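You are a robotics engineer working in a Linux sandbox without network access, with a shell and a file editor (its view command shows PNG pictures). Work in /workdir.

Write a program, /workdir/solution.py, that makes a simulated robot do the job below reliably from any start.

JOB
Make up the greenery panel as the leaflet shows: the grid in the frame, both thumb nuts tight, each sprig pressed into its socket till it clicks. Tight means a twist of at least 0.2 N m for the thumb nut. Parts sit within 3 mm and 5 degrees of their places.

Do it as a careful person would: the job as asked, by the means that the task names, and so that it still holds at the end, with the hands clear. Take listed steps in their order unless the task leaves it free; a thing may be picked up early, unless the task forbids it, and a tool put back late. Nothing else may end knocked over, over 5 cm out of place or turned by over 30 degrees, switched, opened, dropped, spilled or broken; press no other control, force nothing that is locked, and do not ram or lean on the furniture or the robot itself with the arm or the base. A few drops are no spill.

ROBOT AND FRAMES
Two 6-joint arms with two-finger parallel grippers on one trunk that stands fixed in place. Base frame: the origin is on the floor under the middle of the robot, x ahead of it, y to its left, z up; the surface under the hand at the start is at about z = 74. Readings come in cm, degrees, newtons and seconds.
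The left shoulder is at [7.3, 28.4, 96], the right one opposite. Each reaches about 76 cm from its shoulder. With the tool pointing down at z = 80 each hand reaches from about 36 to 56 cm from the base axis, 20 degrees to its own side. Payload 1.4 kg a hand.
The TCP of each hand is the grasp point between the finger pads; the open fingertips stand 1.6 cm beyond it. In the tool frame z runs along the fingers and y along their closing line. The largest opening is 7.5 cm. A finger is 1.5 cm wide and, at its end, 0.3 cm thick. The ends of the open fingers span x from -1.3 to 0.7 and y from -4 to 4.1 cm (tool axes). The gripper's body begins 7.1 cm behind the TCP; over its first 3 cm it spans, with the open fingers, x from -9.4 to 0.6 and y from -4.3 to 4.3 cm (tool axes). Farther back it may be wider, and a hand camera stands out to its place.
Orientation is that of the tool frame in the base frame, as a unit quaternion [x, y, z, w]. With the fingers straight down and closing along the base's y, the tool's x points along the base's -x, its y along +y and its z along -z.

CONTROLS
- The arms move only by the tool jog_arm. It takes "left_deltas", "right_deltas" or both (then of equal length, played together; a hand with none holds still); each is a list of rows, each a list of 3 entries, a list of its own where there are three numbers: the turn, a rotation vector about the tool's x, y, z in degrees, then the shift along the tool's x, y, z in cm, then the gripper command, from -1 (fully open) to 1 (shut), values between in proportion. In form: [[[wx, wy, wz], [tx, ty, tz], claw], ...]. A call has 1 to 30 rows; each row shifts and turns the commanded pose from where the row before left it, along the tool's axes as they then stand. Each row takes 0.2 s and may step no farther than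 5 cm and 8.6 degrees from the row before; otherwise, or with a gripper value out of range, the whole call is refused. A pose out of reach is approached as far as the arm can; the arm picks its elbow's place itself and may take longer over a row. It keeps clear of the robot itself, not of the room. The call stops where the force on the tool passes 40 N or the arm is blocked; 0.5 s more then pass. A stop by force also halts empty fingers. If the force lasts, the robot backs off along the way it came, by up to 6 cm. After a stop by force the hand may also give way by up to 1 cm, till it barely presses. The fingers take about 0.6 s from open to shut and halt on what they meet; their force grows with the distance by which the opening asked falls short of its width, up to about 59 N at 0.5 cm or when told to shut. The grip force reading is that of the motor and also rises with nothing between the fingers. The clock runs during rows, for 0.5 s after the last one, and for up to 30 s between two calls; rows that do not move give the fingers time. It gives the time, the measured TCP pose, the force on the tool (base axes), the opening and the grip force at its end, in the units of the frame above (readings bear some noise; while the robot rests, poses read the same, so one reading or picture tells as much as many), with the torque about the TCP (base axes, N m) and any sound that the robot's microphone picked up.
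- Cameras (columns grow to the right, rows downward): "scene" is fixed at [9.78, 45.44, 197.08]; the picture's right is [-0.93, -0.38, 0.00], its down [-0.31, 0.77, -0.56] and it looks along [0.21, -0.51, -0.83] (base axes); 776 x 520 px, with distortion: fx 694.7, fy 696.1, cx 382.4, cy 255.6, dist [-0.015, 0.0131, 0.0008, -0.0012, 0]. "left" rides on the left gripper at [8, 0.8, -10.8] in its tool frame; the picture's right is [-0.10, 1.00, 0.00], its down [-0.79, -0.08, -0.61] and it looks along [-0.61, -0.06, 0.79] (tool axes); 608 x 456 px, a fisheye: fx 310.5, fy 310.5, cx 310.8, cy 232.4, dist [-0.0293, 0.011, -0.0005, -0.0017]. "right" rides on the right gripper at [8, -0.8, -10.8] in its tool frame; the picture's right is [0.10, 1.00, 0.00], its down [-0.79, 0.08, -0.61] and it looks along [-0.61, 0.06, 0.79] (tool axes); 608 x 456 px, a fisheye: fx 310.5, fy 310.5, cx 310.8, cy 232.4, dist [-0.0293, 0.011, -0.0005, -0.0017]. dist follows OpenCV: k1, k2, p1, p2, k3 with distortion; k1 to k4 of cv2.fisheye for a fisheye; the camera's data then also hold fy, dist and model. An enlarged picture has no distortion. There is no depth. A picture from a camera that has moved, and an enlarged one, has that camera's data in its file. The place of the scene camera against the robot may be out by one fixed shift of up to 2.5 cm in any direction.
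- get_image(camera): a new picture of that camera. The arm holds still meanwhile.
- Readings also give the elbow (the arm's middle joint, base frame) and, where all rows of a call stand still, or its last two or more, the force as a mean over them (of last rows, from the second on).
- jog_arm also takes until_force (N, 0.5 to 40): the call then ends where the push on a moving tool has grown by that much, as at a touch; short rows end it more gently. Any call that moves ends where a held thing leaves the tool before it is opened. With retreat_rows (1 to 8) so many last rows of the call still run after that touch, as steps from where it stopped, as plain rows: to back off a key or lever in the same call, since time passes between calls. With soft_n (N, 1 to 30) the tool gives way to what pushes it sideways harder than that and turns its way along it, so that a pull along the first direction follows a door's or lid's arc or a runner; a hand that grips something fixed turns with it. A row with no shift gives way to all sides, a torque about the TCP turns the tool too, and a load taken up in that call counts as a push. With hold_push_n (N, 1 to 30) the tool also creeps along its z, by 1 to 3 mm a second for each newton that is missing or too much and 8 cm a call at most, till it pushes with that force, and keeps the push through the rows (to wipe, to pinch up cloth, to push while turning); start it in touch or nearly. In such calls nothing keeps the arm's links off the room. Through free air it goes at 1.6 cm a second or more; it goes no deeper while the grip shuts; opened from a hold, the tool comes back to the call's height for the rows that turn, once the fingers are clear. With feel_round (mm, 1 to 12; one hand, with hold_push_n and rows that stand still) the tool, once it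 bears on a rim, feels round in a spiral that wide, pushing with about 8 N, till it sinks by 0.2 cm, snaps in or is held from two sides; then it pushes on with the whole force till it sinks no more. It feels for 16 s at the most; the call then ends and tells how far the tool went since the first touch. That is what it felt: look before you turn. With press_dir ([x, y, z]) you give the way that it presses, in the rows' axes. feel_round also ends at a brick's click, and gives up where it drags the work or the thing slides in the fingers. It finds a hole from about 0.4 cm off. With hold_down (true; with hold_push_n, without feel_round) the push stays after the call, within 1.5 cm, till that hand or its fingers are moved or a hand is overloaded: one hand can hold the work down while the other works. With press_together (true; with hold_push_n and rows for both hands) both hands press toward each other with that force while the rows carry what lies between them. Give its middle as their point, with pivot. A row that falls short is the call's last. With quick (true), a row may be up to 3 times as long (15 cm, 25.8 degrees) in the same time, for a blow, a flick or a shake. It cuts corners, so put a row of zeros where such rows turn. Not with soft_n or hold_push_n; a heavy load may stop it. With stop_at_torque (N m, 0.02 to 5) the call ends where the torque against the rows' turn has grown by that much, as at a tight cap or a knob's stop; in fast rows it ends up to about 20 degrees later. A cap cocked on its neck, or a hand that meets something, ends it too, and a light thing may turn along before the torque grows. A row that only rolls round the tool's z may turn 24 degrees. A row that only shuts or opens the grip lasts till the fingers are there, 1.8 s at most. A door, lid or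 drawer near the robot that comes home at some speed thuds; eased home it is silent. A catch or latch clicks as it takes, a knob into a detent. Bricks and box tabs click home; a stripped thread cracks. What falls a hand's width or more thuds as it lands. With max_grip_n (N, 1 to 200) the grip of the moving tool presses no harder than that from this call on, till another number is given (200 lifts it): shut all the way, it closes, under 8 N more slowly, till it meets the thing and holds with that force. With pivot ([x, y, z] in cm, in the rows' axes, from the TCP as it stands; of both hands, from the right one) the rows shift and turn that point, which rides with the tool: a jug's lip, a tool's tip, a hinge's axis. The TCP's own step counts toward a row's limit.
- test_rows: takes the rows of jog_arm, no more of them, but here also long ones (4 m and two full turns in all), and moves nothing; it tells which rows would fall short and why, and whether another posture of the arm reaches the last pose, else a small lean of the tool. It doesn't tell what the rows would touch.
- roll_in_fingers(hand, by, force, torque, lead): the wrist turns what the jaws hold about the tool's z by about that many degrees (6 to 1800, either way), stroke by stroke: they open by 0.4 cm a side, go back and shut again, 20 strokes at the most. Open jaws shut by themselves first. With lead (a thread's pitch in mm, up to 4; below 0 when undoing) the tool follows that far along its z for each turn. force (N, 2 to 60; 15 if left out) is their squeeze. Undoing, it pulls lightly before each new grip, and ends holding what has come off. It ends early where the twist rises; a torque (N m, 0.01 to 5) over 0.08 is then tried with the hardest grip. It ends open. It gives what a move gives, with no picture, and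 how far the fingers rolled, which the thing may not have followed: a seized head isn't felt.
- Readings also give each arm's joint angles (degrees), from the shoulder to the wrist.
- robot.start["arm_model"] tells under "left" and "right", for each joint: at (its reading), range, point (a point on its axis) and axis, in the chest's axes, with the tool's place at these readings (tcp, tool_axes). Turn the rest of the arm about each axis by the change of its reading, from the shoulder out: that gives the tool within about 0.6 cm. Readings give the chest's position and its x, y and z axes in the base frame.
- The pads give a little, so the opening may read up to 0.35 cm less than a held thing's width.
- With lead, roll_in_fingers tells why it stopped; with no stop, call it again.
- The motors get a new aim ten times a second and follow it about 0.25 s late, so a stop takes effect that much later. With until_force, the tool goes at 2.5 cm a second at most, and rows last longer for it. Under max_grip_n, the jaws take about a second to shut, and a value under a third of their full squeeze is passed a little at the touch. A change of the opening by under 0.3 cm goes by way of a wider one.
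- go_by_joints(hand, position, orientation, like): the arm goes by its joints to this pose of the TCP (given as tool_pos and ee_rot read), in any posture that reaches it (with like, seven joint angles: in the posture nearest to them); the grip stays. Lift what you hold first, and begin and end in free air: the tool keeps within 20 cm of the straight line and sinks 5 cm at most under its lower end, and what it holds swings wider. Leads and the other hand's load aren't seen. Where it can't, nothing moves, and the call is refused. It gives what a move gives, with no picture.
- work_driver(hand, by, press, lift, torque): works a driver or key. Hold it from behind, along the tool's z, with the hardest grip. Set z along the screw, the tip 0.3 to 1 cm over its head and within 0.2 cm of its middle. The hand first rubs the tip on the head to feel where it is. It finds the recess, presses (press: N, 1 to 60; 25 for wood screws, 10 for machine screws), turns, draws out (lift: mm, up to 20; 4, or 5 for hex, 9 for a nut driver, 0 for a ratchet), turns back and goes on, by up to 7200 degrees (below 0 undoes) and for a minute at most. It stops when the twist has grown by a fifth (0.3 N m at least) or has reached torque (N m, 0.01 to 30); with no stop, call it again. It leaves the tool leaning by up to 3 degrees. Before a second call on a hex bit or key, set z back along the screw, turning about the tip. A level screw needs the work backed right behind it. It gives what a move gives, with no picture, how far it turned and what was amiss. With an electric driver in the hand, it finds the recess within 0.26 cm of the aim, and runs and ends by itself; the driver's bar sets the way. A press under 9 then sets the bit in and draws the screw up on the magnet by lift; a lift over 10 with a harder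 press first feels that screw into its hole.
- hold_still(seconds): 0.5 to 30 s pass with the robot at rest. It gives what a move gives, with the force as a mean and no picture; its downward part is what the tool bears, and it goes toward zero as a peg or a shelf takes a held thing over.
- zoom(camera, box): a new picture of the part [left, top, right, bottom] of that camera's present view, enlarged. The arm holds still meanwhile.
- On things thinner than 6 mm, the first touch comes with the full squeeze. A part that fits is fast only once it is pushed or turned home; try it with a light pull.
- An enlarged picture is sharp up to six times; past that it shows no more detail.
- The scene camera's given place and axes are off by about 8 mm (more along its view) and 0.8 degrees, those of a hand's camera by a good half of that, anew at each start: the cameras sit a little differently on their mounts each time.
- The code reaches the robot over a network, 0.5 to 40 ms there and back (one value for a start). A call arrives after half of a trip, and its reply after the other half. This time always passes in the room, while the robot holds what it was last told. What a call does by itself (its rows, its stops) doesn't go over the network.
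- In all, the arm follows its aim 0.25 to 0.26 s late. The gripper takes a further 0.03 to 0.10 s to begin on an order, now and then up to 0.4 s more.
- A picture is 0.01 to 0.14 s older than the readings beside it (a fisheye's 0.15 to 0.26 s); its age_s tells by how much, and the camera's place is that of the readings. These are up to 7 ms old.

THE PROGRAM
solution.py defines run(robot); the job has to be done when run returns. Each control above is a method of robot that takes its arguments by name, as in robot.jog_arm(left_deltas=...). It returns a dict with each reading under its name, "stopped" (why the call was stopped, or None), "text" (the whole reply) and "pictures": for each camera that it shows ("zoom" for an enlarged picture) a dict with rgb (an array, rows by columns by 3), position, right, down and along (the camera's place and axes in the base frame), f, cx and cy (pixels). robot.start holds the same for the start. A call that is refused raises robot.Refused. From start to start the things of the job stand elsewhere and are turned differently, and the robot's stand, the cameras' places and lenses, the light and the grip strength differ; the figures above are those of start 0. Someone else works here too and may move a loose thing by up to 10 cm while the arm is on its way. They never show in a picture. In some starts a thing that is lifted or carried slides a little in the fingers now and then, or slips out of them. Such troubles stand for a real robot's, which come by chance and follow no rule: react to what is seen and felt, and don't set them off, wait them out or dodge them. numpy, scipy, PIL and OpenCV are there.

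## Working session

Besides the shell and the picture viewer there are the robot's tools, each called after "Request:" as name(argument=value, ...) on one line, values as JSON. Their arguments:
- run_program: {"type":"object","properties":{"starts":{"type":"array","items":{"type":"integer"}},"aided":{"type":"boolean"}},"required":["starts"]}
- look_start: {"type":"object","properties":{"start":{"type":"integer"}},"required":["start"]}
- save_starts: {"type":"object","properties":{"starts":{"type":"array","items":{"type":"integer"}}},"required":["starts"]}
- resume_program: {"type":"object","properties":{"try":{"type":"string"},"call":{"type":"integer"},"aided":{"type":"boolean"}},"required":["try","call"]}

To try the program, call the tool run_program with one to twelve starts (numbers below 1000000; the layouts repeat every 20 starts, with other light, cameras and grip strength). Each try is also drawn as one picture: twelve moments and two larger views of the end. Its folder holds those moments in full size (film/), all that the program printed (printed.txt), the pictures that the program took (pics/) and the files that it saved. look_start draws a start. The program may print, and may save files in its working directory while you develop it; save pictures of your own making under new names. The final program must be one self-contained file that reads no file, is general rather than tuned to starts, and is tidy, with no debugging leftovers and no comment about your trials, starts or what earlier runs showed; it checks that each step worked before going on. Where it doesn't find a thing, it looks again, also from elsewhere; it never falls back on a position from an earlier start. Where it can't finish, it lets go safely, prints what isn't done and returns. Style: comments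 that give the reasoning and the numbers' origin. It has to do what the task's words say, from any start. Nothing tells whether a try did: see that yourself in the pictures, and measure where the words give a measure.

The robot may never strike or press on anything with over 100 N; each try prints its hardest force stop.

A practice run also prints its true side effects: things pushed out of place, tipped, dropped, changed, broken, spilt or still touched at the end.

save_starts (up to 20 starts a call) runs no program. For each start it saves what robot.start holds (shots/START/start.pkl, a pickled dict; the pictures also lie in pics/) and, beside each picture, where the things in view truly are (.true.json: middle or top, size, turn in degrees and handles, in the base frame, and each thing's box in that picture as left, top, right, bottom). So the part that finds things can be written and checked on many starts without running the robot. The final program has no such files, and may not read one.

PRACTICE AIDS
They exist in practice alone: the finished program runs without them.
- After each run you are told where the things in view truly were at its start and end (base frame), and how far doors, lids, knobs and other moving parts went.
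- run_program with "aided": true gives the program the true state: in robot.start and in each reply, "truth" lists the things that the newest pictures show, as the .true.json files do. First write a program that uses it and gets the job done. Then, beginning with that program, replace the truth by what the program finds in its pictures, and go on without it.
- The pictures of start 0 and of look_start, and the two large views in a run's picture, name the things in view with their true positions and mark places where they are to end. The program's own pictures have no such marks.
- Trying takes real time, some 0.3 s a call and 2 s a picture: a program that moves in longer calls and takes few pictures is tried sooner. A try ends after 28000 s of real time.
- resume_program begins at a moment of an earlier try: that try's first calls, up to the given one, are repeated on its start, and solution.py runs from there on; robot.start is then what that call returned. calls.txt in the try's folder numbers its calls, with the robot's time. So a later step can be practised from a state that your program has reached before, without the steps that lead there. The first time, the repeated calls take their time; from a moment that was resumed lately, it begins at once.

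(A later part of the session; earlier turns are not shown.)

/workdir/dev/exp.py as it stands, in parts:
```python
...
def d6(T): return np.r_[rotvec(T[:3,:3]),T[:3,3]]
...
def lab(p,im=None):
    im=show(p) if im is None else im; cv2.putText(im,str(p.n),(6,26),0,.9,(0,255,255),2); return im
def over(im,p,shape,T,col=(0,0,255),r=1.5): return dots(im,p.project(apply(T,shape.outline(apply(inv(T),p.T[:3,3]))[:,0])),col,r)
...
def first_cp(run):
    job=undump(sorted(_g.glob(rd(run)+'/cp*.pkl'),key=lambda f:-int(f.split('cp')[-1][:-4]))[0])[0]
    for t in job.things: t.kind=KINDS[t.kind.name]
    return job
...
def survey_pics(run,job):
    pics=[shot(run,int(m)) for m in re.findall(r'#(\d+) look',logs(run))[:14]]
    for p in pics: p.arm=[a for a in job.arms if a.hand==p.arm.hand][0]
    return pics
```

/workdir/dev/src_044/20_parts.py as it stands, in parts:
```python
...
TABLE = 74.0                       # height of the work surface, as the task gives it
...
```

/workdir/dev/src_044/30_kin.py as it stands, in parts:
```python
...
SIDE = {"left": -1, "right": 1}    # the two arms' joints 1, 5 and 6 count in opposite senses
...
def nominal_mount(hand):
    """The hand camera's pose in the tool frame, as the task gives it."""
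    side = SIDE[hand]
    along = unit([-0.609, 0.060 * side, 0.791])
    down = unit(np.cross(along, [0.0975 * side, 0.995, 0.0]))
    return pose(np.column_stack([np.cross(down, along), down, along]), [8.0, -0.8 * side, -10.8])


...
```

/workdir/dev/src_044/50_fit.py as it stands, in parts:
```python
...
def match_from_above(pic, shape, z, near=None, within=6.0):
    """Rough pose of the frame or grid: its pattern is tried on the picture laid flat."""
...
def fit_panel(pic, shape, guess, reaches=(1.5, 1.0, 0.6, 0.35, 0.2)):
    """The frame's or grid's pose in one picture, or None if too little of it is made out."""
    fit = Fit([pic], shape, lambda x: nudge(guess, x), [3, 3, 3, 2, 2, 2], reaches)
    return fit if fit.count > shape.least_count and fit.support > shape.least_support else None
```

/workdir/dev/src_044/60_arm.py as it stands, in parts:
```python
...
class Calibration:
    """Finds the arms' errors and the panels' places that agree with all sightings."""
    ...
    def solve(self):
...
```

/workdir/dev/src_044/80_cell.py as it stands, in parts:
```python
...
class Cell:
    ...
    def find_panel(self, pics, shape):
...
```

View /workdir/view/a.png

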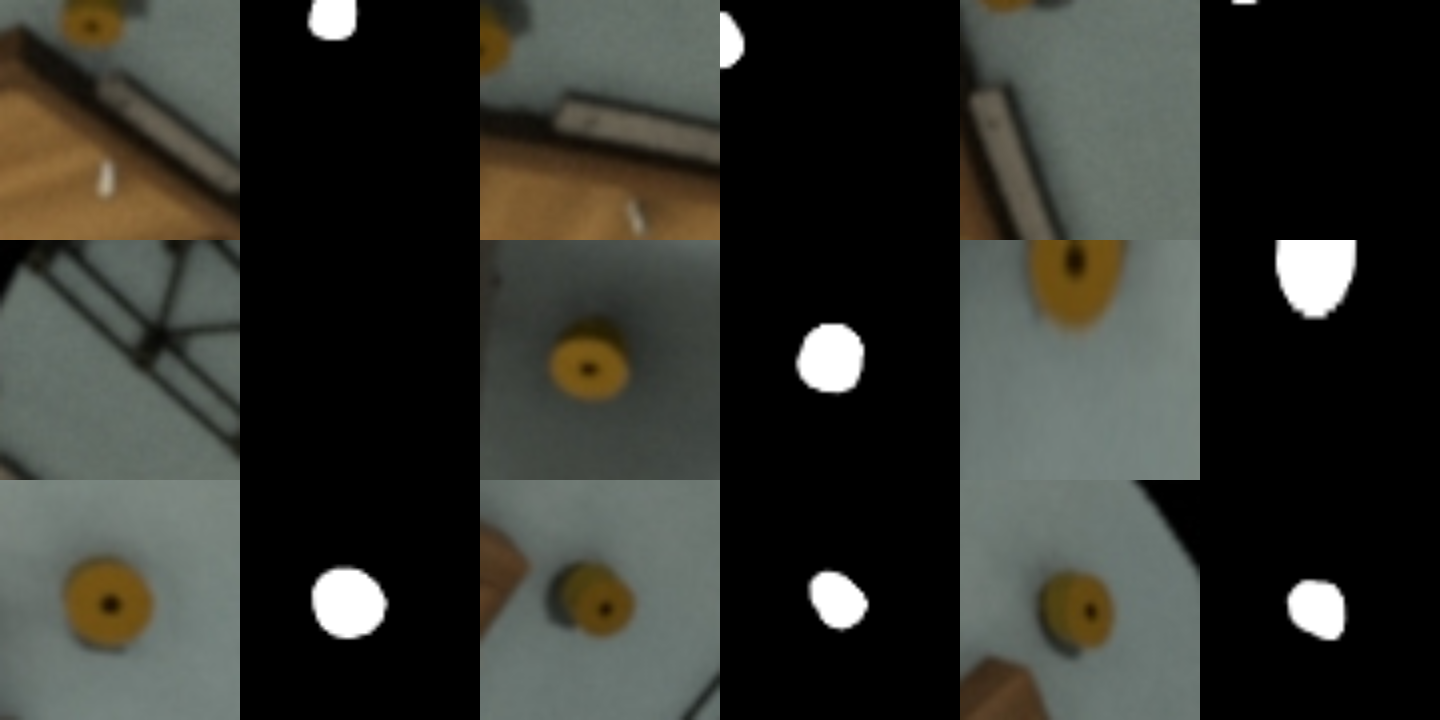

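```bash
cd /workdir/dev; cat > t30.py <<'E'
from exp import *
run=(44,123)
job=first_cp(run); pics=survey_pics(run,job)
for a in job.arms: print(a.hand,a.errors.values, d6(a.errors.mount_at_tips))
print(d6(job.frame.T),d6(job.grid.T))
ims=[]
for p in pics:
    im=lab(p); over(im,p,Frame,job.frame.T); over(im,p,Grid,job.grid.T,(0,255,0)); ims.append(cv2.resize(im,(400,300)))
while len(ims)%4: ims.append(ims[0]*0)
cv2.imwrite('/workdir/view/a.png',np.vstack([np.hstack(ims[i:i+4]) for i in range(0,len(ims),4)]))
print(job.calibration.__dict__.keys())
E
python3 t30.py; cat ../src/60_arm.py | head -150; cat ../src/30_kin.py
```

```text
left [ 0.77 -1.23 -0.35  2.37 -2.05  0.22 -0.42 -0.09  0.03 -0.01 -0.11 -0.42 -0.07 -0.52 -0.1   0.14  0.01 -0.03 -0.   -0.    0.04 -0.   -0.  ] [-28.41 -31.38  91.81   8.37   0.86 -10.97]
right [-1.38  0.43 -0.5   3.02 -0.84  0.44  0.32 -0.11  0.26 -0.57 -0.27 -1.12 -0.12  0.51  0.1  -0.55  0.18  0.07  0.   -0.   -0.16 -0.02 -0.01] [-30.59 -27.66  80.99   8.77  -0.7  -11.05]
[  0.     0.    88.81  48.78 -28.83  74.  ] [ 0.    0.   -0.12 48.07  6.54 74.  ]
dict_keys(['sightings', 'panels'])
# ---------------------------------------------------------------------------
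# Self-calibration
# ---------------------------------------------------------------------------

class Panel:
    """The frame or the grid as it lies in one place, level at the height z. Its sightings calibrate the arms."""

    def __init__(self, shape, T, z):
        self.shape, self.rest = shape, shift(z * UP)
        self.place = np.array([T[0, 3], T[1, 3], yaw_of(T)])

    def at(self, place):
        return flat_pose(*place, 0) @ self.rest

    @property
    def T(self):
        return self.at(self.place)


class Calibration:
    """Finds the arms' errors and the panels' places that agree with all sightings."""

    def __init__(self, arms):
        self.sightings = {arm: [] for arm in arms}
        self.panels = []

    def add(self, pic, panel, fit):
        if panel not in self.panels:
            self.panels.append(panel)
        # The arm's model itself is good to about 0.12 degrees and 0.05 cm.
        weight = np.linalg.inv(np.linalg.cholesky(fit.covariance + np.diag([0.12] * 3 + [0.05] * 3) ** 2))
        self.sightings[pic.arm].append((pic.q, inv(pic.T) @ fit.T, self.panels.index(panel), weight))

    def solve(self):
        arms = [arm for arm, seen in self.sightings.items() if seen]
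        data = [[np.array(column) for column in zip(*self.sightings[arm])] for arm in arms]
        count = len(arms) * len(ArmErrors.SPREAD)

        def split(y):
            return y[:count].reshape(len(arms), -1) * ArmErrors.SPREAD, y[count:].reshape(-1, 3)

        def misses(y):
            errors, places = split(y)
            panels = inv(np.array([panel.at(place) for place, panel in zip(places, self.panels)]))
            parts = [y[:count]]
            for arm, x, (q, in_camera, index, weight) in zip(arms, errors, data):
                off = panels[index] @ arm.errors.tool(q, x) @ arm.errors.mount(x) @ in_camera
                miss = np.einsum("nij,nj->ni", weight, np.hstack([rotvec(off[:, :3, :3]), off[:, :3, 3]]))
                parts.append((miss / (1 + (norm(miss)[:, None] / 5) ** 2) ** 0.4).ravel())   # a wrong one fades out
            return np.concatenate(parts)

        start = [arm.errors.values / ArmErrors.SPREAD for arm in arms] + [panel.place for panel in self.panels]
        errors, places = split(least_squares(misses, np.concatenate(start), ftol=1e-3, max_nfev=25).x)
        for arm, x in zip(arms, errors):
            arm.errors.values = x
        for panel, place in zip(self.panels, places):
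            panel.place = place


# ---------------------------------------------------------------------------
# Moving an arm
# ---------------------------------------------------------------------------

FULL_GAP = 7.5


class Arm:
    """One arm with its camera. Poses given to it and read from T are true ones, not readings."""

    def __init__(self, robot, hand):
        self.robot, self.hand = robot, hand
        self.errors = ArmErrors(hand)
        self.lens = Picture(robot.start["pictures"][hand], None)
        self.tint = table_colour(self.lens.rgb)
        self.claw = -1.0
        self.clicked = False       # whether a socket's catch has taken since the hand last took a thing
        self.pops = []             # where the hand was when a catch let go
        self.read(robot.start)

    def read(self, reply):
        self.reply = reply
        self.reading = pose(Rotation.from_quat(self.value("ee_rot")).as_matrix(), self.value("tool_pos"))
        self.q = inverse(self.hand, self.reading)     # finer than the rounded joint angles
        self.gap = self.value("finger_gap")
        return self.listen(reply)

    def listen(self, reply):
        for sound in re.findall("snap|pop", "".join(re.findall("heard.*", reply["text"]))):
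            self.clicked, here = sound == "snap", self.T[:3, 3]
            self.pops = [place for place in self.pops if norm(place - here) > 2] + [here] * (sound == "pop")
        return reply

    def value(self, name):
        return self.reply[f"{self.hand}_{name}"]

    @property
    def T(self):
        return self.errors.tool(self.q)

    def jog(self, steps, **options):
        """Play (turn, shift) rows, 30 to a call, until they end or a call is stopped or falls short."""
        rows = [[list(map(float, turn)), list(map(float, move)), self.claw] for turn, move in steps]
        for first in range(0, len(rows), 30):
            self.read(self.robot.jog_arm(**{f"{self.hand}_deltas": rows[first:first + 30]}, **options))
            if "left the tool" in (self.reply["stopped"] or ""):
                raise Trouble(f"what the {self.hand} hand held has slipped out")
            if self.reply["stopped"] or "out of reach" in self.reply["text"]:
                break
        return self.reply

    def follow(self, path, stride=3.0, turn=8.0, **options):
        """Go through the poses in straight pieces, at most stride cm and turn degrees a row."""
        steps, here = [], self.reading
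        for there in self.errors.reading(np.array(path)):
            way, spin = there[:3, 3] - here[:3, 3], rotvec(here[:3, :3].T @ there[:3, :3])
            n = int(max(norm(way) / stride, norm(spin) / turn)) + 1
            steps += [(spin / n, way / n @ here[:3, :3] @ rot(spin * i / n)) for i in range(n)]
            here = there
        return self.jog(steps, **options)

    def move(self, T, stride=1.5, **options):
        return self.follow([T], stride, **options)

    def move_by(self, way, stride=1.5, **options):
        n = int(norm(way) / stride) + 1
        return self.jog([(ZERO, np.divide(way, n) @ self.T[:3, :3])] * n, **options)

    def settle(self, T, within=0.1, degrees=0.7):
        """Go to T; small corrections take out the 1 to 2 mm that friction leaves. False if something is in the way."""
        for _ in range(5):
            off = inv(self.T) @ T
            spin = rotvec(off[:3, :3])
            touching = norm(self.value("wrist_force")) > 14
            if norm((T - self.T)[:3, 3] * [1, 1, 0.5]) < within and norm(spin) < degrees or touching and self.is_at(T):
                break
            if norm(off[:3, 3]) > 0.4 or norm(spin) > 2:
                self.move(T, 0.7)
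            else:
                self.jog([(0.7 * spin, 0.7 * off[:3, 3])])
            if self.reply["stopped"] or not self.is_at(T):
                log('BLOCKED', (self.T - T)[:3, 3], self.value('wrist_force'))
                return False
        return True

    def feel_to(self, T):
        """Go slowly to T where the hand may meet something; whether it got there."""
        for _ in range(2):         # a brush that is over at once stops a call as well
            if not self.move(T, 0.2, until_force=10)["stopped"]:
                break
        log('FELT', (self.T - T)[:3, 3], self.value('wrist_force'), bool(self.reply['stopped']))
# ---------------------------------------------------------------------------
# Arm kinematics. Lengths and ranges are those of robot.start["arm_model"].
# ---------------------------------------------------------------------------

SIDE = {"left": -1, "right": 1}    # the two arms' joints 1, 5 and 6 count in opposite senses
UPPER_ARM, FOREARM, WRIST, CRANK = 26.40, 25.22, 7.40, 13.76
WRIST_TO_TCP = np.array([4.40, 0.0, 16.63])
# The elbow is straight at CRANK degrees. It is kept 22 degrees from there, as the lever by which
# joint friction shows as a force on the tool goes to nothing in a straight arm.
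JOINT_LOW = np.array([-148.0, -88.0, 36.0, -88.0, 2.0, -118.0])
JOINT_HIGH = np.array([173.0, 118.0, 175.0, 88.0, 178.0, 118.0])
# The robot's own base plate, which reaches over the table's edge: its corners and its top.
PLATE_LOW, PLATE_HIGH, PLATE_TOP = (-9.0, -44.0), (16.0, 44.0), 86.0


def shoulder(hand):
    return np.array([6.0, -30.0 * SIDE[hand], 96.0])


def forward(hand, q):
    """TCP poses for joint angles (... x 6)."""
    q, side = np.asarray(q, float), SIDE[hand]
    links = np.cumsum(q[..., 1:4], -1) - [0, CRANK, 0]
    lengths = np.array([UPPER_ARM, FOREARM, WRIST])
    radius, heading = 2.0 + sind(links) @ lengths, side * q[..., 0]
    wrist = np.stack([radius * cosd(heading), radius * sind(heading), cosd(links) @ lengths], -1)
    R = (about(2, heading) @ about(1, links[..., 2])
         @ about(0, side * (q[..., 4] - 90)) @ about(2, side * q[..., 5]))
    return pose(R, shoulder(hand) + wrist + R @ WRIST_TO_TCP)


def inverse(hand, T):
    """Joint angles for TCP poses; the elbow comes out straight where a pose is too far."""
    R, side = T[..., :3, :3], SIDE[hand]
    wrist = T[..., :3, 3] - R @ WRIST_TO_TCP - shoulder(hand)
    heading = atan2d(wrist[..., 1], wrist[..., 0])
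    local = about(2, -heading) @ R
    pitch = atan2d(local[..., 0, 2], local[..., 2, 2]) % 360
    lean = -np.degrees(np.arcsin(np.clip(local[..., 1, 2], -1, 1)))
    roll = atan2d(local[..., 1, 0], local[..., 1, 1])
    r = norm(wrist[..., :2]) - 2.0 - WRIST * sind(pitch)
    z = wrist[..., 2] - WRIST * cosd(pitch)
    cosine = np.clip((r * r + z * z - UPPER_ARM ** 2 - FOREARM ** 2) / (2 * UPPER_ARM * FOREARM), -1, 1)
    bend = np.degrees(np.arccos(cosine))
    upper = atan2d(r, z) - atan2d(FOREARM * sind(bend), UPPER_ARM + FOREARM * cosine)
    elbow = bend + CRANK
    return np.stack([side * heading, upper, elbow, pitch - upper - elbow, 90 + side * lean, side * roll], -1)


def joint_margin(q):
    return np.minimum(q - JOINT_LOW, JOINT_HIGH - q).min(-1)


def hand_axes(heading, lean):
    """Fingers that close along a level line and lean from straight down toward the heading.

    The camera is on the side away from the heading, so a lean brings it lower.
    """
    return about(2, heading) @ about(1, 180.0 - np.asarray(lean))


def nominal_mount(hand):
    """The hand camera's pose in the tool frame, as the task gives it."""
    side = SIDE[hand]
    along = unit([-0.609, 0.060 * side, 0.791])
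    down = unit(np.cross(along, [0.0975 * side, 0.995, 0.0]))
    return pose(np.column_stack([np.cross(down, along), down, along]), [8.0, -0.8 * side, -10.8])


class ArmErrors:
    """How an arm truly stands for given motor readings.

    The numbers are the joints' offsets, their sag under the arm's weight, the turn and shift
    of the arm's foot, the turn of the camera about the fingertips, a scale, and a shift of the
    hand on the wrist. Fitted to views of the grid and the frame they bring the readings' error
    from degrees and centimetres down to about 0.2 degrees and 0.1 cm. SPREAD is the size to be
    expected of each.
    """
    SPREAD = np.array([1, 1, 1, 3, 2, 2, 0.5, 0.5, 0.6, 0.4, 0.5, 0.6, 0.3, 0.5, 0.5, 0.4, 0.2, 0.3, 0.1, 0.002,
                       0.15, 0.1, 0.05])

    def __init__(self, hand):
        self.hand = hand
        self.values = np.zeros(len(self.SPREAD))
        self.mount_at_tips = nominal_mount(hand)

    def tool(self, q, values=None):
        x = self.values if values is None else values
        links = np.cumsum(q[..., 1:4], -1) - [0, CRANK, 0]
        upper, fore, tool = np.moveaxis(sind(links), -1, 0)
        # Each joint sags with the level reach of the links beyond it.
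        levers = np.stack([1.3 * upper + fore + 0.3 * tool, fore + 0.3 * tool, tool,
                           cosd(q[..., 4]) * cosd(links[..., 2])], -1)
        bent = q + x[:6]
        bent[..., 1:5] += x[6:10] * levers
        foot = shoulder(self.hand)
        T = pose(rot(x[10:13]), x[13:16]) @ shift(-foot) @ forward(self.hand, bent) @ shift(x[20:23])
        T[..., :3, 3] = foot + T[..., :3, 3] * (1 + x[19])
        return T

    def mount(self, values=None):
        x = self.values if values is None else values
        return pose(rot(x[16:19]), Fingers.TIP) @ shift(-Fingers.TIP) @ self.mount_at_tips

    def reading(self, T):
        """The pose to command so that the tool truly stands at T."""
        aim = T
        for _ in range(3):
            q = inverse(self.hand, aim)
            aim = forward(self.hand, q) @ inv(self.tool(q)) @ T
        return aim
```

View /workdir/view/a.png

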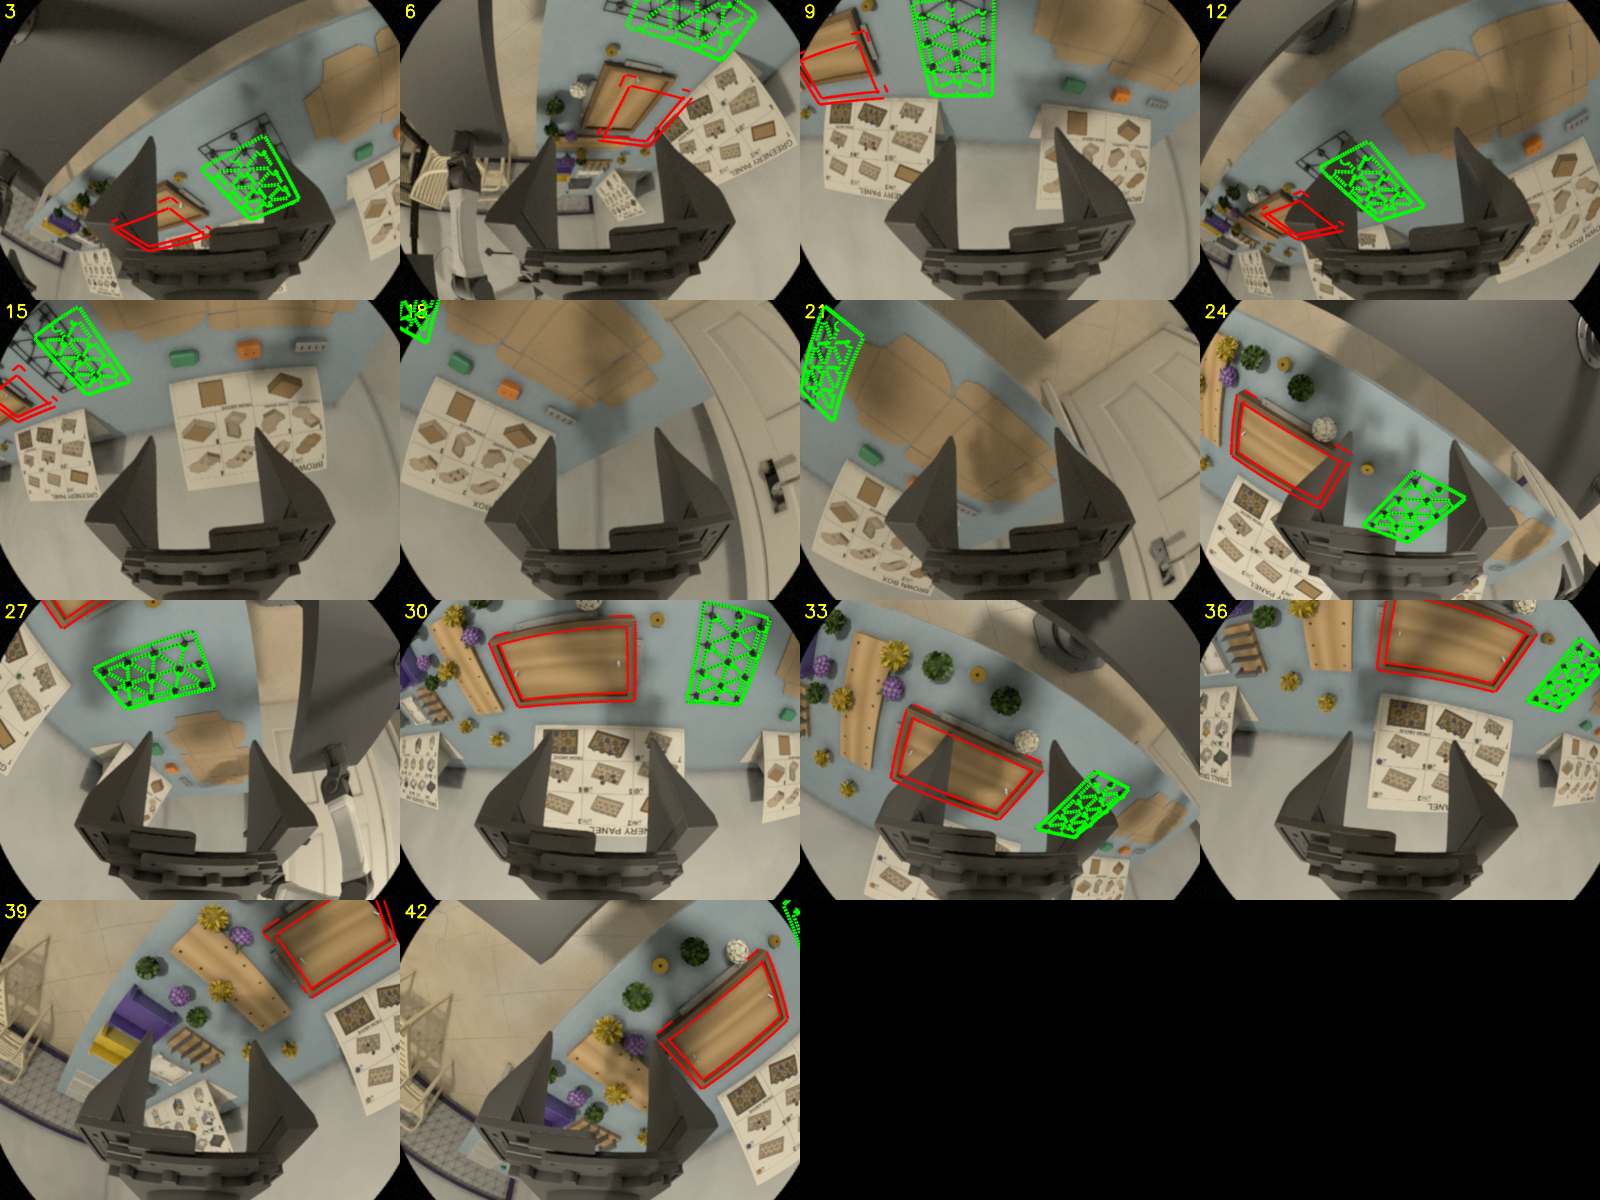

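```bash
cd /workdir/dev; cat ../src/50_fit.py; cat > t31.py <<'E'
from exp import *
import sys
def replay(run,verbose=True):
    job=first_cp(run); pics=survey_pics(run,job)
    for a in job.arms: a.errors.values=a.errors.values*0
    job.calibration=Calibration(job.arms)
    for shape in (Grid,Frame):
        for p in pics:
            f=fit_panel(p,shape,match_from_above(p,shape,TABLE))
            if f: print(shape.__name__,p.n,d6(f.T),f.count,round(f.support,2))
    job.grid,job.frame=(job.find_panel(pics,s) for s in (Grid,Frame))
    print({a.hand:len(s) for a,s in job.calibration.sightings.items()})
    job.calibration.solve()
    for a in job.arms: print(a.hand,a.errors.values)
replay((44,123))
for h in SIDE: print(d6(nominal_mount(h)))
E
python3 t31.py
```

```text
# ---------------------------------------------------------------------------
# Fitting the parts' outlines to pictures
# ---------------------------------------------------------------------------
# A shape has outline(eye): points on its visible edges as seen from eye, with the direction
# of the edge and the outward side at each; and contrast(points, inner, outer): how much the
# colours on the two sides of an edge look like its own at those points. Its swell is how much
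# larger or smaller it may look all round, which must not be taken for nearer or farther.

def straight(a, b, outward, spacing, trim=0.0):
    """Outline rows (point, direction, outward) along the line from a to b."""
    a, b = np.asarray(a, float), np.asarray(b, float)
    length, along = norm(b - a), unit(b - a)
    steps = np.linspace(trim, length - trim, max(2, round((length - 2 * trim) / spacing)))
    return np.array([(a + t * along, along, outward) for t in steps])


def arc(centre, radius, toward, span, count):
    """Outline rows on a level circle, within span degrees of the direction toward."""
    outward = about(2, np.linspace(-span, span, count)) @ unit(np.multiply(toward, [1, 1, 0]))
    return np.stack([centre + radius * outward, np.cross(UP, outward), outward], 1)


def flanks(eye, foot, top, radius, spacing):
    """Outline rows on both sides of a cylinder."""
    side = unit(np.cross(np.subtract(top, foot), eye - foot))
    return np.concatenate([straight(foot + radius * s, top + radius * s, s, spacing) for s in (side, -side)])


def post(eye, foot, top, radius):
    """Outline rows all round an upright cylinder."""
    foot, top = np.asarray(foot, float), np.asarray(top, float)
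    return np.concatenate([arc(top, radius, (top - eye) * np.sign(eye[2] - top[2]), 80, 18),
                           arc(foot, radius, (eye - foot) * np.sign(eye[2] - foot[2]), 80, 18),
                           flanks(eye, foot + 0.1 * UP, top - 0.1 * UP, radius, 0.1)])


def find_edges(pic, shape, T, reach):
    """Search across a shape's outline (at pose T in the camera's axes) for its true edges.

    Returns the outline points that were found, for each the normal of the plane through the
    camera and the edge, and the number of points that were in view.
    """
    rows = shape.outline(inv(T)[:3, 3])
    points = apply(T, rows[:, 0])
    across = unit(np.cross(points, rows[:, 1] @ T[:3, :3].T))
    across *= np.sign(np.sum(across * (rows[:, 2] @ T[:3, :3].T), 1))[:, None]
    # Samples lie half a blur width apart; the two sides' colours are read four samples off.
    step = np.median(norm(np.vstack([points, T[:3, 3]]))) / pic.focal[0] * (0.5 if pic.model else 1.2)
    half = int(max(reach / step, 3)) + 4
    offsets = np.arange(-half, half + 1) * step
    uv = pic.pixels(points[:, None] + across[:, None] * offsets[:, None])
    rgb = sample(pic.smooth, uv)
    colours = log_colour(rgb) - pic.tint
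    slope = norm(rgb[:, 5:-3] - rgb[:, 3:-5])
    in_view = pic.sees(uv) | isinstance(shape, Fingers)
    fitting = shape.contrast(rows[:, 0], colours[:, :-8], colours[:, 8:]) * in_view[:, :-8] * in_view[:, 8:]
    peak = (slope[:, 1:-1] >= slope[:, :-2]) & (slope[:, 1:-1] > slope[:, 2:])
    merit = peak * (fitting * slope)[:, 1:-1] * (1 - 0.5 * (offsets[5:-5] / offsets[-5]) ** 2)
    n, best = np.arange(len(rows)), merit.argmax(1) + 1
    found = (merit.max(1) > 0) & (fitting[n, best] > 0.5)
    before, at, after = slope[n, best - 1], slope[n, best], slope[n, best + 1]
    offset = offsets[best + 4] + 0.5 * step * (before - after) / np.minimum(before - 2 * at + after, -1e-6)
    sight = unit(points + across * offset[:, None])
    normals = unit(across - sight * np.sum(across * sight, 1)[:, None])
    return rows[found, 0], normals[found], int(np.sum(in_view[:, half - 4] & in_view[:, half + 4]))


class Fit:
    """The pose place(x) that lays a shape's outline on its edges in the pictures.

    x is held near 0 within spread. reaches are the search widths, round by round. The pose is
    in the frame in which the cameras are given (the room if they are left out). support is
    the share of the visible outline that lies on edges, count the number of such points.
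    """

    def __init__(self, pics, shape, place, spread, reaches, cameras=None):
        views = [inv(T) for T in cameras or [pic.T for pic in pics]]
        spread = np.asarray(spread, float)
        x = np.zeros(len(spread) + 1)      # in units of spread; the last is the swell
        for reach in reaches:
            found = [find_edges(pic, shape, view @ place(x[:-1] * spread), reach) for pic, view in zip(pics, views)]
            distance = np.mean([norm((view @ place(x[:-1] * spread))[:3, 3]) for view in views])
            scale = reach / 5 / distance

            def misses(y):
                T, swell = place(y[:-1] * spread), y[-1] * shape.swell
                return np.concatenate([np.sum(unit(apply(view @ T, points) + swell * normals) * normals, 1)
                                       for view, (points, normals, _) in zip(views, found)]) / scale

            for _ in range(4):     # Gauss-Newton steps in which stray edges count for little
                miss = misses(x)
                slopes = np.column_stack([(misses(x + d) - miss) / 1e-4 for d in np.eye(len(x)) * 1e-4])
                weighted = slopes.T / (1 + miss ** 2) / 10     # about 10 neighbours share one error
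                x = x - np.linalg.solve(weighted @ slopes + np.eye(len(x)), weighted @ miss + x)
        self.x, self.T = x[:-1] * spread, place(x[:-1] * spread)
        self.covariance = np.linalg.inv(weighted @ slopes + np.eye(len(x)))[:-1, :-1] * np.outer(spread, spread)
        self.count = int(np.sum(np.abs(misses(x)) < 2))
        self.support = self.count / max(1, sum(seen for _, _, seen in found))


def fit_near(pics, shape, guess, turn, level, height, reaches):
    """A fit round a guess that may be tilted and turned by turn (two angles), and shifted by level and height."""
    return Fit(pics, shape, lambda x: pose(guess[:3, :3] @ rot(x[:3]), guess[:3, 3] + x[3:]),
               [turn[0], turn[0], turn[1], level, level, height], reaches)


class Fingers:
    """The outline of the open fingers' last 2.5 cm, in the tool frame."""
    swell = 0.0
    TIP = np.array([0.7, 0.0, 1.6])     # midway between the corners nearest the camera
    # Each edge: its ends, with y counted from the pad, and its outward side.
    EDGES = [((0.7, 0.33, 1.3), (0.7, 0.78, -1.1), (0, 1, 0)), ((0.7, 0.1, 1.62), (0.7, 0.2, 1.62), (0.8, 0, 0.6)),
             ((0.6, 0, 1.51), (-0.3, 0, 1.45), (0, -1, 0)), ((-0.42, 0, 1.33), (-2.0, 0, -0.62), (0, -1, 0))]

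    def __init__(self, gap):
        rows = np.concatenate([straight(a, b, out, 0.2) for a, b, out in self.EDGES])
        rows[:, 0, 1] += gap / 2
        self.rows = np.concatenate([rows, rows * [1, -1, 1]])

    def outline(self, eye):
        return self.rows

    @staticmethod
    def contrast(points, inner, outer):
        return (likeness(inner, "hand") * above(norm(outer - inner), 0.18, 0.1)
                * above(outer[..., 2], inner[..., 2], 0.2))


def find_mount(hand, pics):
    """The camera's true pose in the tool frame, from where the fingers show in its pictures."""
    fingers, mount = Fingers(pics[0].gap), nominal_mount(hand)
    grey = np.mean([pic.mask("hand") for pic in pics], 0)     # the background changes, the fingers stay
    sideways = np.arange(-1.4, 1.41, 0.07)                    # three times the mount's usual error
    shifts = lattice(sideways, sideways, np.arange(-1.8, 1.81, 0.3)) @ mount[:3, :3].T
    contrast = sum(-d * sample(grey, pics[0].pixels(apply(inv(mount), shifts + point + d * outward)))
                   for point, _, outward in fingers.rows for d in (-0.12, 0.12))
    tip = fingers.TIP + shifts[contrast.argmax()]
    fit = Fit(pics, fingers, lambda x: pose(about(2, x[3]), tip + x[:3]) @ shift(-fingers.TIP),
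              [0.3] * 4, (0.2, 0.12, 0.08), [mount] * len(pics))
    if fit.support < 0.4:
        raise Trouble(f"the {hand} camera does not show its fingers")
    return inv(fit.T) @ mount


class Frame:
    """The wooden frame: its outline and that of its back board within the rim."""
    swell = 0.0
    cue_height = 1.5
    least_count, least_support = 120, 0.55

    @staticmethod
    def outline(eye):
        rows = []
        for axis, sign in itertools.product((0, 1), (1, -1)):
            out, along = np.eye(3)[axis] * sign, np.eye(3)[1 - axis]
            # A wall that faces the eye is seen down to its foot; otherwise its top edge shows.
            for half, z in ((FRAME_OUTER, 0.0 if eye @ out > FRAME_OUTER[axis] else FRAME_RIM),
                            (FRAME_INNER, FRAME_RIM if eye @ out > FRAME_INNER[axis] else FRAME_FLOOR)):
                middle, end = out * half[axis] + UP * z, along * half[1 - axis]
                edge = straight(middle - end, middle + end, out, 0.5, 0.6)
                if z == 0.0:       # a grey stop on the table hides the middle of each side's foot
                    edge = edge[np.abs(edge[:, 0] @ along) > 0.68 * half[1 - axis]]
                rows.append(edge)
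        return np.concatenate(rows)

    @staticmethod
    def contrast(points, inner, outer):
        outside = np.any(np.abs(points[:, :2]) > np.add(FRAME_INNER, 0.5), 1)[:, None]
        brown_in, brown_out = (above(side[..., 0], 0.26, 0.1) for side in (inner, outer))
        lighter = inner[..., 2] - outer[..., 2]
        return brown_in * np.where(outside, 1 - brown_out, brown_out * above(lighter, 0.1, 0.1))

    @staticmethod
    def cue(pic, uv):
        return sample(pic.mask("wood") - pic.mask("table"), uv)

    @staticmethod
    def pattern(xy):
        beyond = (np.abs(xy) - FRAME_OUTER).max(-1)
        return (beyond < 0) * np.where(beyond > -3, 1.0, 0.3) - (beyond > 0) * (beyond < 3)


class Studs:
    """The flanks of the frame's two studs, bright steel against the wood; the held grid hides their ends."""
    swell = 0.03

    @staticmethod
    def outline(eye):
        feet = np.array([(x, 0, FRAME_FLOOR + 0.1) for x in (STUD_X, -STUD_X)])
        return np.concatenate([flanks(eye, foot, foot + 1.4 * UP, STUD_RADIUS, 0.05) for foot in feet])

    @staticmethod
    def contrast(points, inner, outer):
        return above(outer[..., 0] - inner[..., 0], 0.06, 0.04) * above(inner[..., 2] - outer[..., 2], -0.6, 0.2)


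def grid_bars():
    """The grid's long bars as outline rows on their middle lines, clear of the sockets."""
    (x, y), z, rows = GRID_BORDER, BAR / 2, []
    for side in (1, -1):
        inner = [((0, 0), (side * PITCH, 0)), ((side * PITCH, 0), (side * STUD_X, 0))]
        for k in (-PITCH, 0, PITCH):
            corners = [(k, 0), (k - PITCH / 2, side * ROW), (k + PITCH / 2, side * ROW)]
            inner += itertools.combinations(corners, 2)
        border = [((-x, side * y), (x, side * y)), ((side * x, -y), (side * x, y))]
        for bars, trim in ((inner, 1.3), (border, 0.6)):
            rows += [straight((*a, z), (*b, z), unit([a[1] - b[1], b[0] - a[0], 0]), 0.7, trim) for a, b in bars]
    return np.concatenate(rows)


class Grid:
    """The lattice grid: both edges of its dark bars, and the far rims of its sockets and eyes."""
    swell = 0.02
    cue_height = BAR / 2
    least_count, least_support = 120, 0.45     # in the frame, the rim hides some of the outer bars
    BARS = grid_bars()

    @classmethod
    def outline(cls, eye):
        middle, along, side = cls.BARS.transpose(1, 0, 2)
        facing = np.sign(np.sum((eye - middle) * side, 1))[:, None]
        corner = (side - facing * UP) * BAR / 2
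        rows = [np.stack([middle + s * corner, along, s * side], 1) for s in (1, -1)]
        tops = [((*xy, SOCKET_TOP), SOCKET_RADIUS) for xy in SOCKETS]
        tops += [((x, 0, EYE_TOP), EYE_RADIUS) for x in (STUD_X, -STUD_X)]
        return np.concatenate(rows + [arc(top, radius, top - eye, 90, 7) for top, radius in tops])

    @staticmethod
    def contrast(points, inner, outer):
        return above(outer[..., 2] - inner[..., 2], 0.25, 0.2)

    @staticmethod
    def cue(pic, uv):
        light = log_colour(sample(pic.smooth, uv))[..., 2]
        return np.minimum(cv2.morphologyEx(light, cv2.MORPH_BLACKHAT, np.ones((7, 7))), 0.6)

    @classmethod
    def pattern(cls, xy):
        distance = KDTree(cls.BARS[:, 0, :2]).query(xy)[0]
        ridge, near = np.exp(-(distance / 0.7) ** 2), distance < 2.5
        return (ridge - ridge[near].mean()) * near


class PlantedGrid(Grid):
    """The grid as far as it shows between the sprigs' heads, which are given in its own frame."""

    def __init__(self, heads):
        self.heads, self.least_count = heads, Grid.least_count - 6 * len(heads)

    def outline(self, eye):
        rows = super().outline(eye)
        for head in self.heads:
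            rows = rows[norm(np.cross(head - eye, unit(rows[:, 0] - eye))) > YELLOW.radius + 0.3]
        return rows


class Socket:
    """One socket, about the middle of its top: dark against the wood, and its hole darker still."""
    swell = 0.02

    @staticmethod
    def outline(eye):
        return np.concatenate([post(eye, -SOCKET_TOP * UP, ZERO, SOCKET_RADIUS), arc(ZERO, 0.29, eye, 170, 30)])

    @staticmethod
    def contrast(points, inner, outer):
        return above(outer[..., 2] - inner[..., 2], 0.25, 0.2) * above(0.3, norm(inner[..., :2] - [0.14, -0.25]), 0.1)


class Nut:
    """A thumb nut's head, and as much of its neck as stands out from behind that."""
    swell = 0.01

    @staticmethod
    def outline(eye):
        neck = post(eye, -NUT.height * UP, -0.6 * UP, NECK_RADIUS)
        sight = neck[:, None, 0] + np.linspace(-3, 3, 40)[:, None] * unit(eye)
        on_head = ((norm(sight[..., :2]) < 1.3) & (np.abs(sight[..., 2]) < 0.7)).any(1)
        return np.concatenate([post(eye, -0.595 * UP, 0.595 * UP, 1.267), neck[~on_head]])

    @staticmethod
    def contrast(points, inner, outer):
        return above(outer[..., 1] - inner[..., 1], 0.25, 0.2) * above(inner[..., 0], 0.05, 0.1)


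class Head:
    """A sprig's head, apart from where the stem stands out from it."""
    swell = 0.2

    def __init__(self, kind):
        self.kind = kind

    def outline(self, eye):
        ball = arc(ZERO, self.kind.radius, (1, 0, 0), 178.5, 120) @ swing(UP, eye / FLATNESS).T
        return ball[ball[:, 2, 2] > -0.85] * FLATNESS

    def contrast(self, points, inner, outer):
        return likeness(inner, self.kind.colour) * (1 - likeness(outer, self.kind.colour))


class Stem(Head):
    """A sprig's green stem and collar, as far as they show. Both have a chamfer of about 0.08 cm."""
    swell = 0.02
    TIP, SHOULDER = -SPRIG_HEIGHT * UP, (STEM_LENGTH - SPRIG_HEIGHT) * UP

    def outline(self, eye):
        outward = (eye - self.TIP) * np.sign(eye[2] - self.TIP[2])
        stem = np.concatenate([arc(self.TIP, STEM_RADIUS - 0.07, outward, 70, 9),
                               flanks(eye, self.TIP + 0.1 * UP, self.SHOULDER - 0.1 * UP, STEM_RADIUS, 0.1)])
        rim = arc(self.SHOULDER, COLLAR_RADIUS - 0.1, outward, 75, 21)
        collar = flanks(eye, self.SHOULDER + 0.15 * UP, self.SHOULDER + (COLLAR_LENGTH - 0.1) * UP, COLLAR_RADIUS, 0.1)
        sight = stem[:, None, 0] - self.SHOULDER + np.linspace(-2, 2, 41)[:, None] * unit(eye - self.TIP)
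        on_collar = (norm(sight[..., :2]) < COLLAR_RADIUS) & (sight[..., 2] > 0.03)
        rows = np.concatenate([stem[~on_collar.any(1)], rim[:5], rim[-5:], collar])
        return rows[self.shows(rows[:, 0], eye)]

    def shows(self, points, eye):
        """Whether points are neither behind the head nor, if that is green too, in front of it."""
        points, sight = points / FLATNESS, unit((eye - points) / FLATNESS)
        in_front = (np.sum(points * sight, -1) > 0) & (self.kind != BOXWOOD)
        return in_front | (norm(np.cross(points, sight)) > self.kind.radius + 0.2)

    def contrast(self, points, inner, outer):
        return likeness(inner, "stem") * (1 - likeness(outer, "stem"))


def match_from_above(pic, shape, z, near=None, within=6.0):
    """Rough pose of the frame or grid: its pattern is tried on the picture laid flat."""
    cell, half = 0.5, 42           # 21 cm from the middle holds either pattern at any turn
    if near is None:               # everything that the arms can reach
        low, high, yaws = np.array([10.0, -70.0]), np.array([75.0, 70.0]), np.arange(0, 180, 4)
    else:
        low, high, yaws = near[:2, 3] - within, near[:2, 3] + within, yaw_of(near) + np.arange(-9, 10, 3)
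    xs, ys = (np.arange(a - half * cell, b + half * cell, cell / 2) - cell / 4 for a, b in zip(low, high))
    xs, ys = xs[:len(xs) // 2 * 2], ys[:len(ys) // 2 * 2]
    uv = pic.project(lattice(xs, ys, [z + shape.cue_height])).reshape(len(xs), len(ys), 2)
    cue = cv2.resize(shape.cue(pic, uv) * pic.sees(uv), None, fx=0.5, fy=0.5, interpolation=cv2.INTER_AREA)
    span = np.arange(-half, half + 1)
    cells = lattice(span, span).reshape(len(span), len(span), 2)
    pattern = shape.pattern(cells * cell).astype(np.float32)
    best = (-np.inf, None)
    for yaw in yaws:
        turned = sample(pattern, (cells @ about(2, yaw)[:2, :2])[..., ::-1] + half)
        scores = cv2.matchTemplate(cue, turned, cv2.TM_CCORR)
        if scores.max() > best[0]:
            place = low + np.array(np.unravel_index(scores.argmax(), scores.shape)) * cell
            best = (scores.max(), flat_pose(*place, yaw, z))
    return best[1]


def fit_panel(pic, shape, guess, reaches=(1.5, 1.0, 0.6, 0.35, 0.2)):
    """The frame's or grid's pose in one picture, or None if too little of it is made out."""
    fit = Fit([pic], shape, lambda x: nudge(guess, x), [3, 3, 3, 2, 2, 2], reaches)
    return fit if fit.count > shape.least_count and fit.support > shape.least_support else None


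Grid 9 [ 0.78  5.72 -0.19 50.93  8.52 71.53] 247 0.47
Grid 15 [-3.2   5.03 -0.03 44.28  4.65 73.68] 353 0.7
Grid 21 [-3.89  2.66  1.08 46.79  2.55 74.8 ] 128 0.74
Grid 24 [ 2.21 -1.44  2.01 47.71  9.   75.65] 264 0.74
Grid 27 [ 2.26 -1.82  1.54 48.5   9.03 75.53] 428 0.76
Grid 30 [ 0.77 -2.36  1.73 48.8   7.94 74.91] 426 0.76
Grid 36 [-1.39 -1.68  1.69 48.43  6.27 73.23] 280 0.54
Frame 24 [  0.23  -3.81  91.34  49.93 -26.5   74.18] 190 0.94
Frame 30 [ -1.21  -1.71  90.19  50.65 -27.32  74.57] 224 0.73
Frame 33 [ -1.85  -1.37  90.42  49.83 -28.09  74.7 ] 244 0.94
Frame 36 [ -1.13   0.09  91.13  50.28 -29.13  74.24] 202 0.72
Frame 39 [ -0.34   3.53  90.77  49.53 -29.93  73.63] 134 0.74
Frame 42 [ -2.79   0.91  90.76  49.06 -29.09  73.86] 259 0.85
{'left': 1, 'right': 10}
left [ 0.72 -1.16 -0.32  2.24 -2.04  0.21 -0.4  -0.09  0.03 -0.01 -0.12 -0.39 -0.06 -0.49 -0.09  0.13  0.01 -0.03 -0.   -0.    0.04 -0.   -0.  ]
right [-1.31  0.62 -0.55  2.97 -0.84  0.43  0.24 -0.11  0.3  -0.61 -0.28 -1.12 -0.12  0.49  0.09 -0.53  0.17  0.03  0.   -0.   -0.16 -0.02 -0.02]
[-28.42 -31.37  91.78   8.     0.8  -10.8 ]
[-30.57 -27.69  81.09   8.    -0.8  -10.8 ]
```

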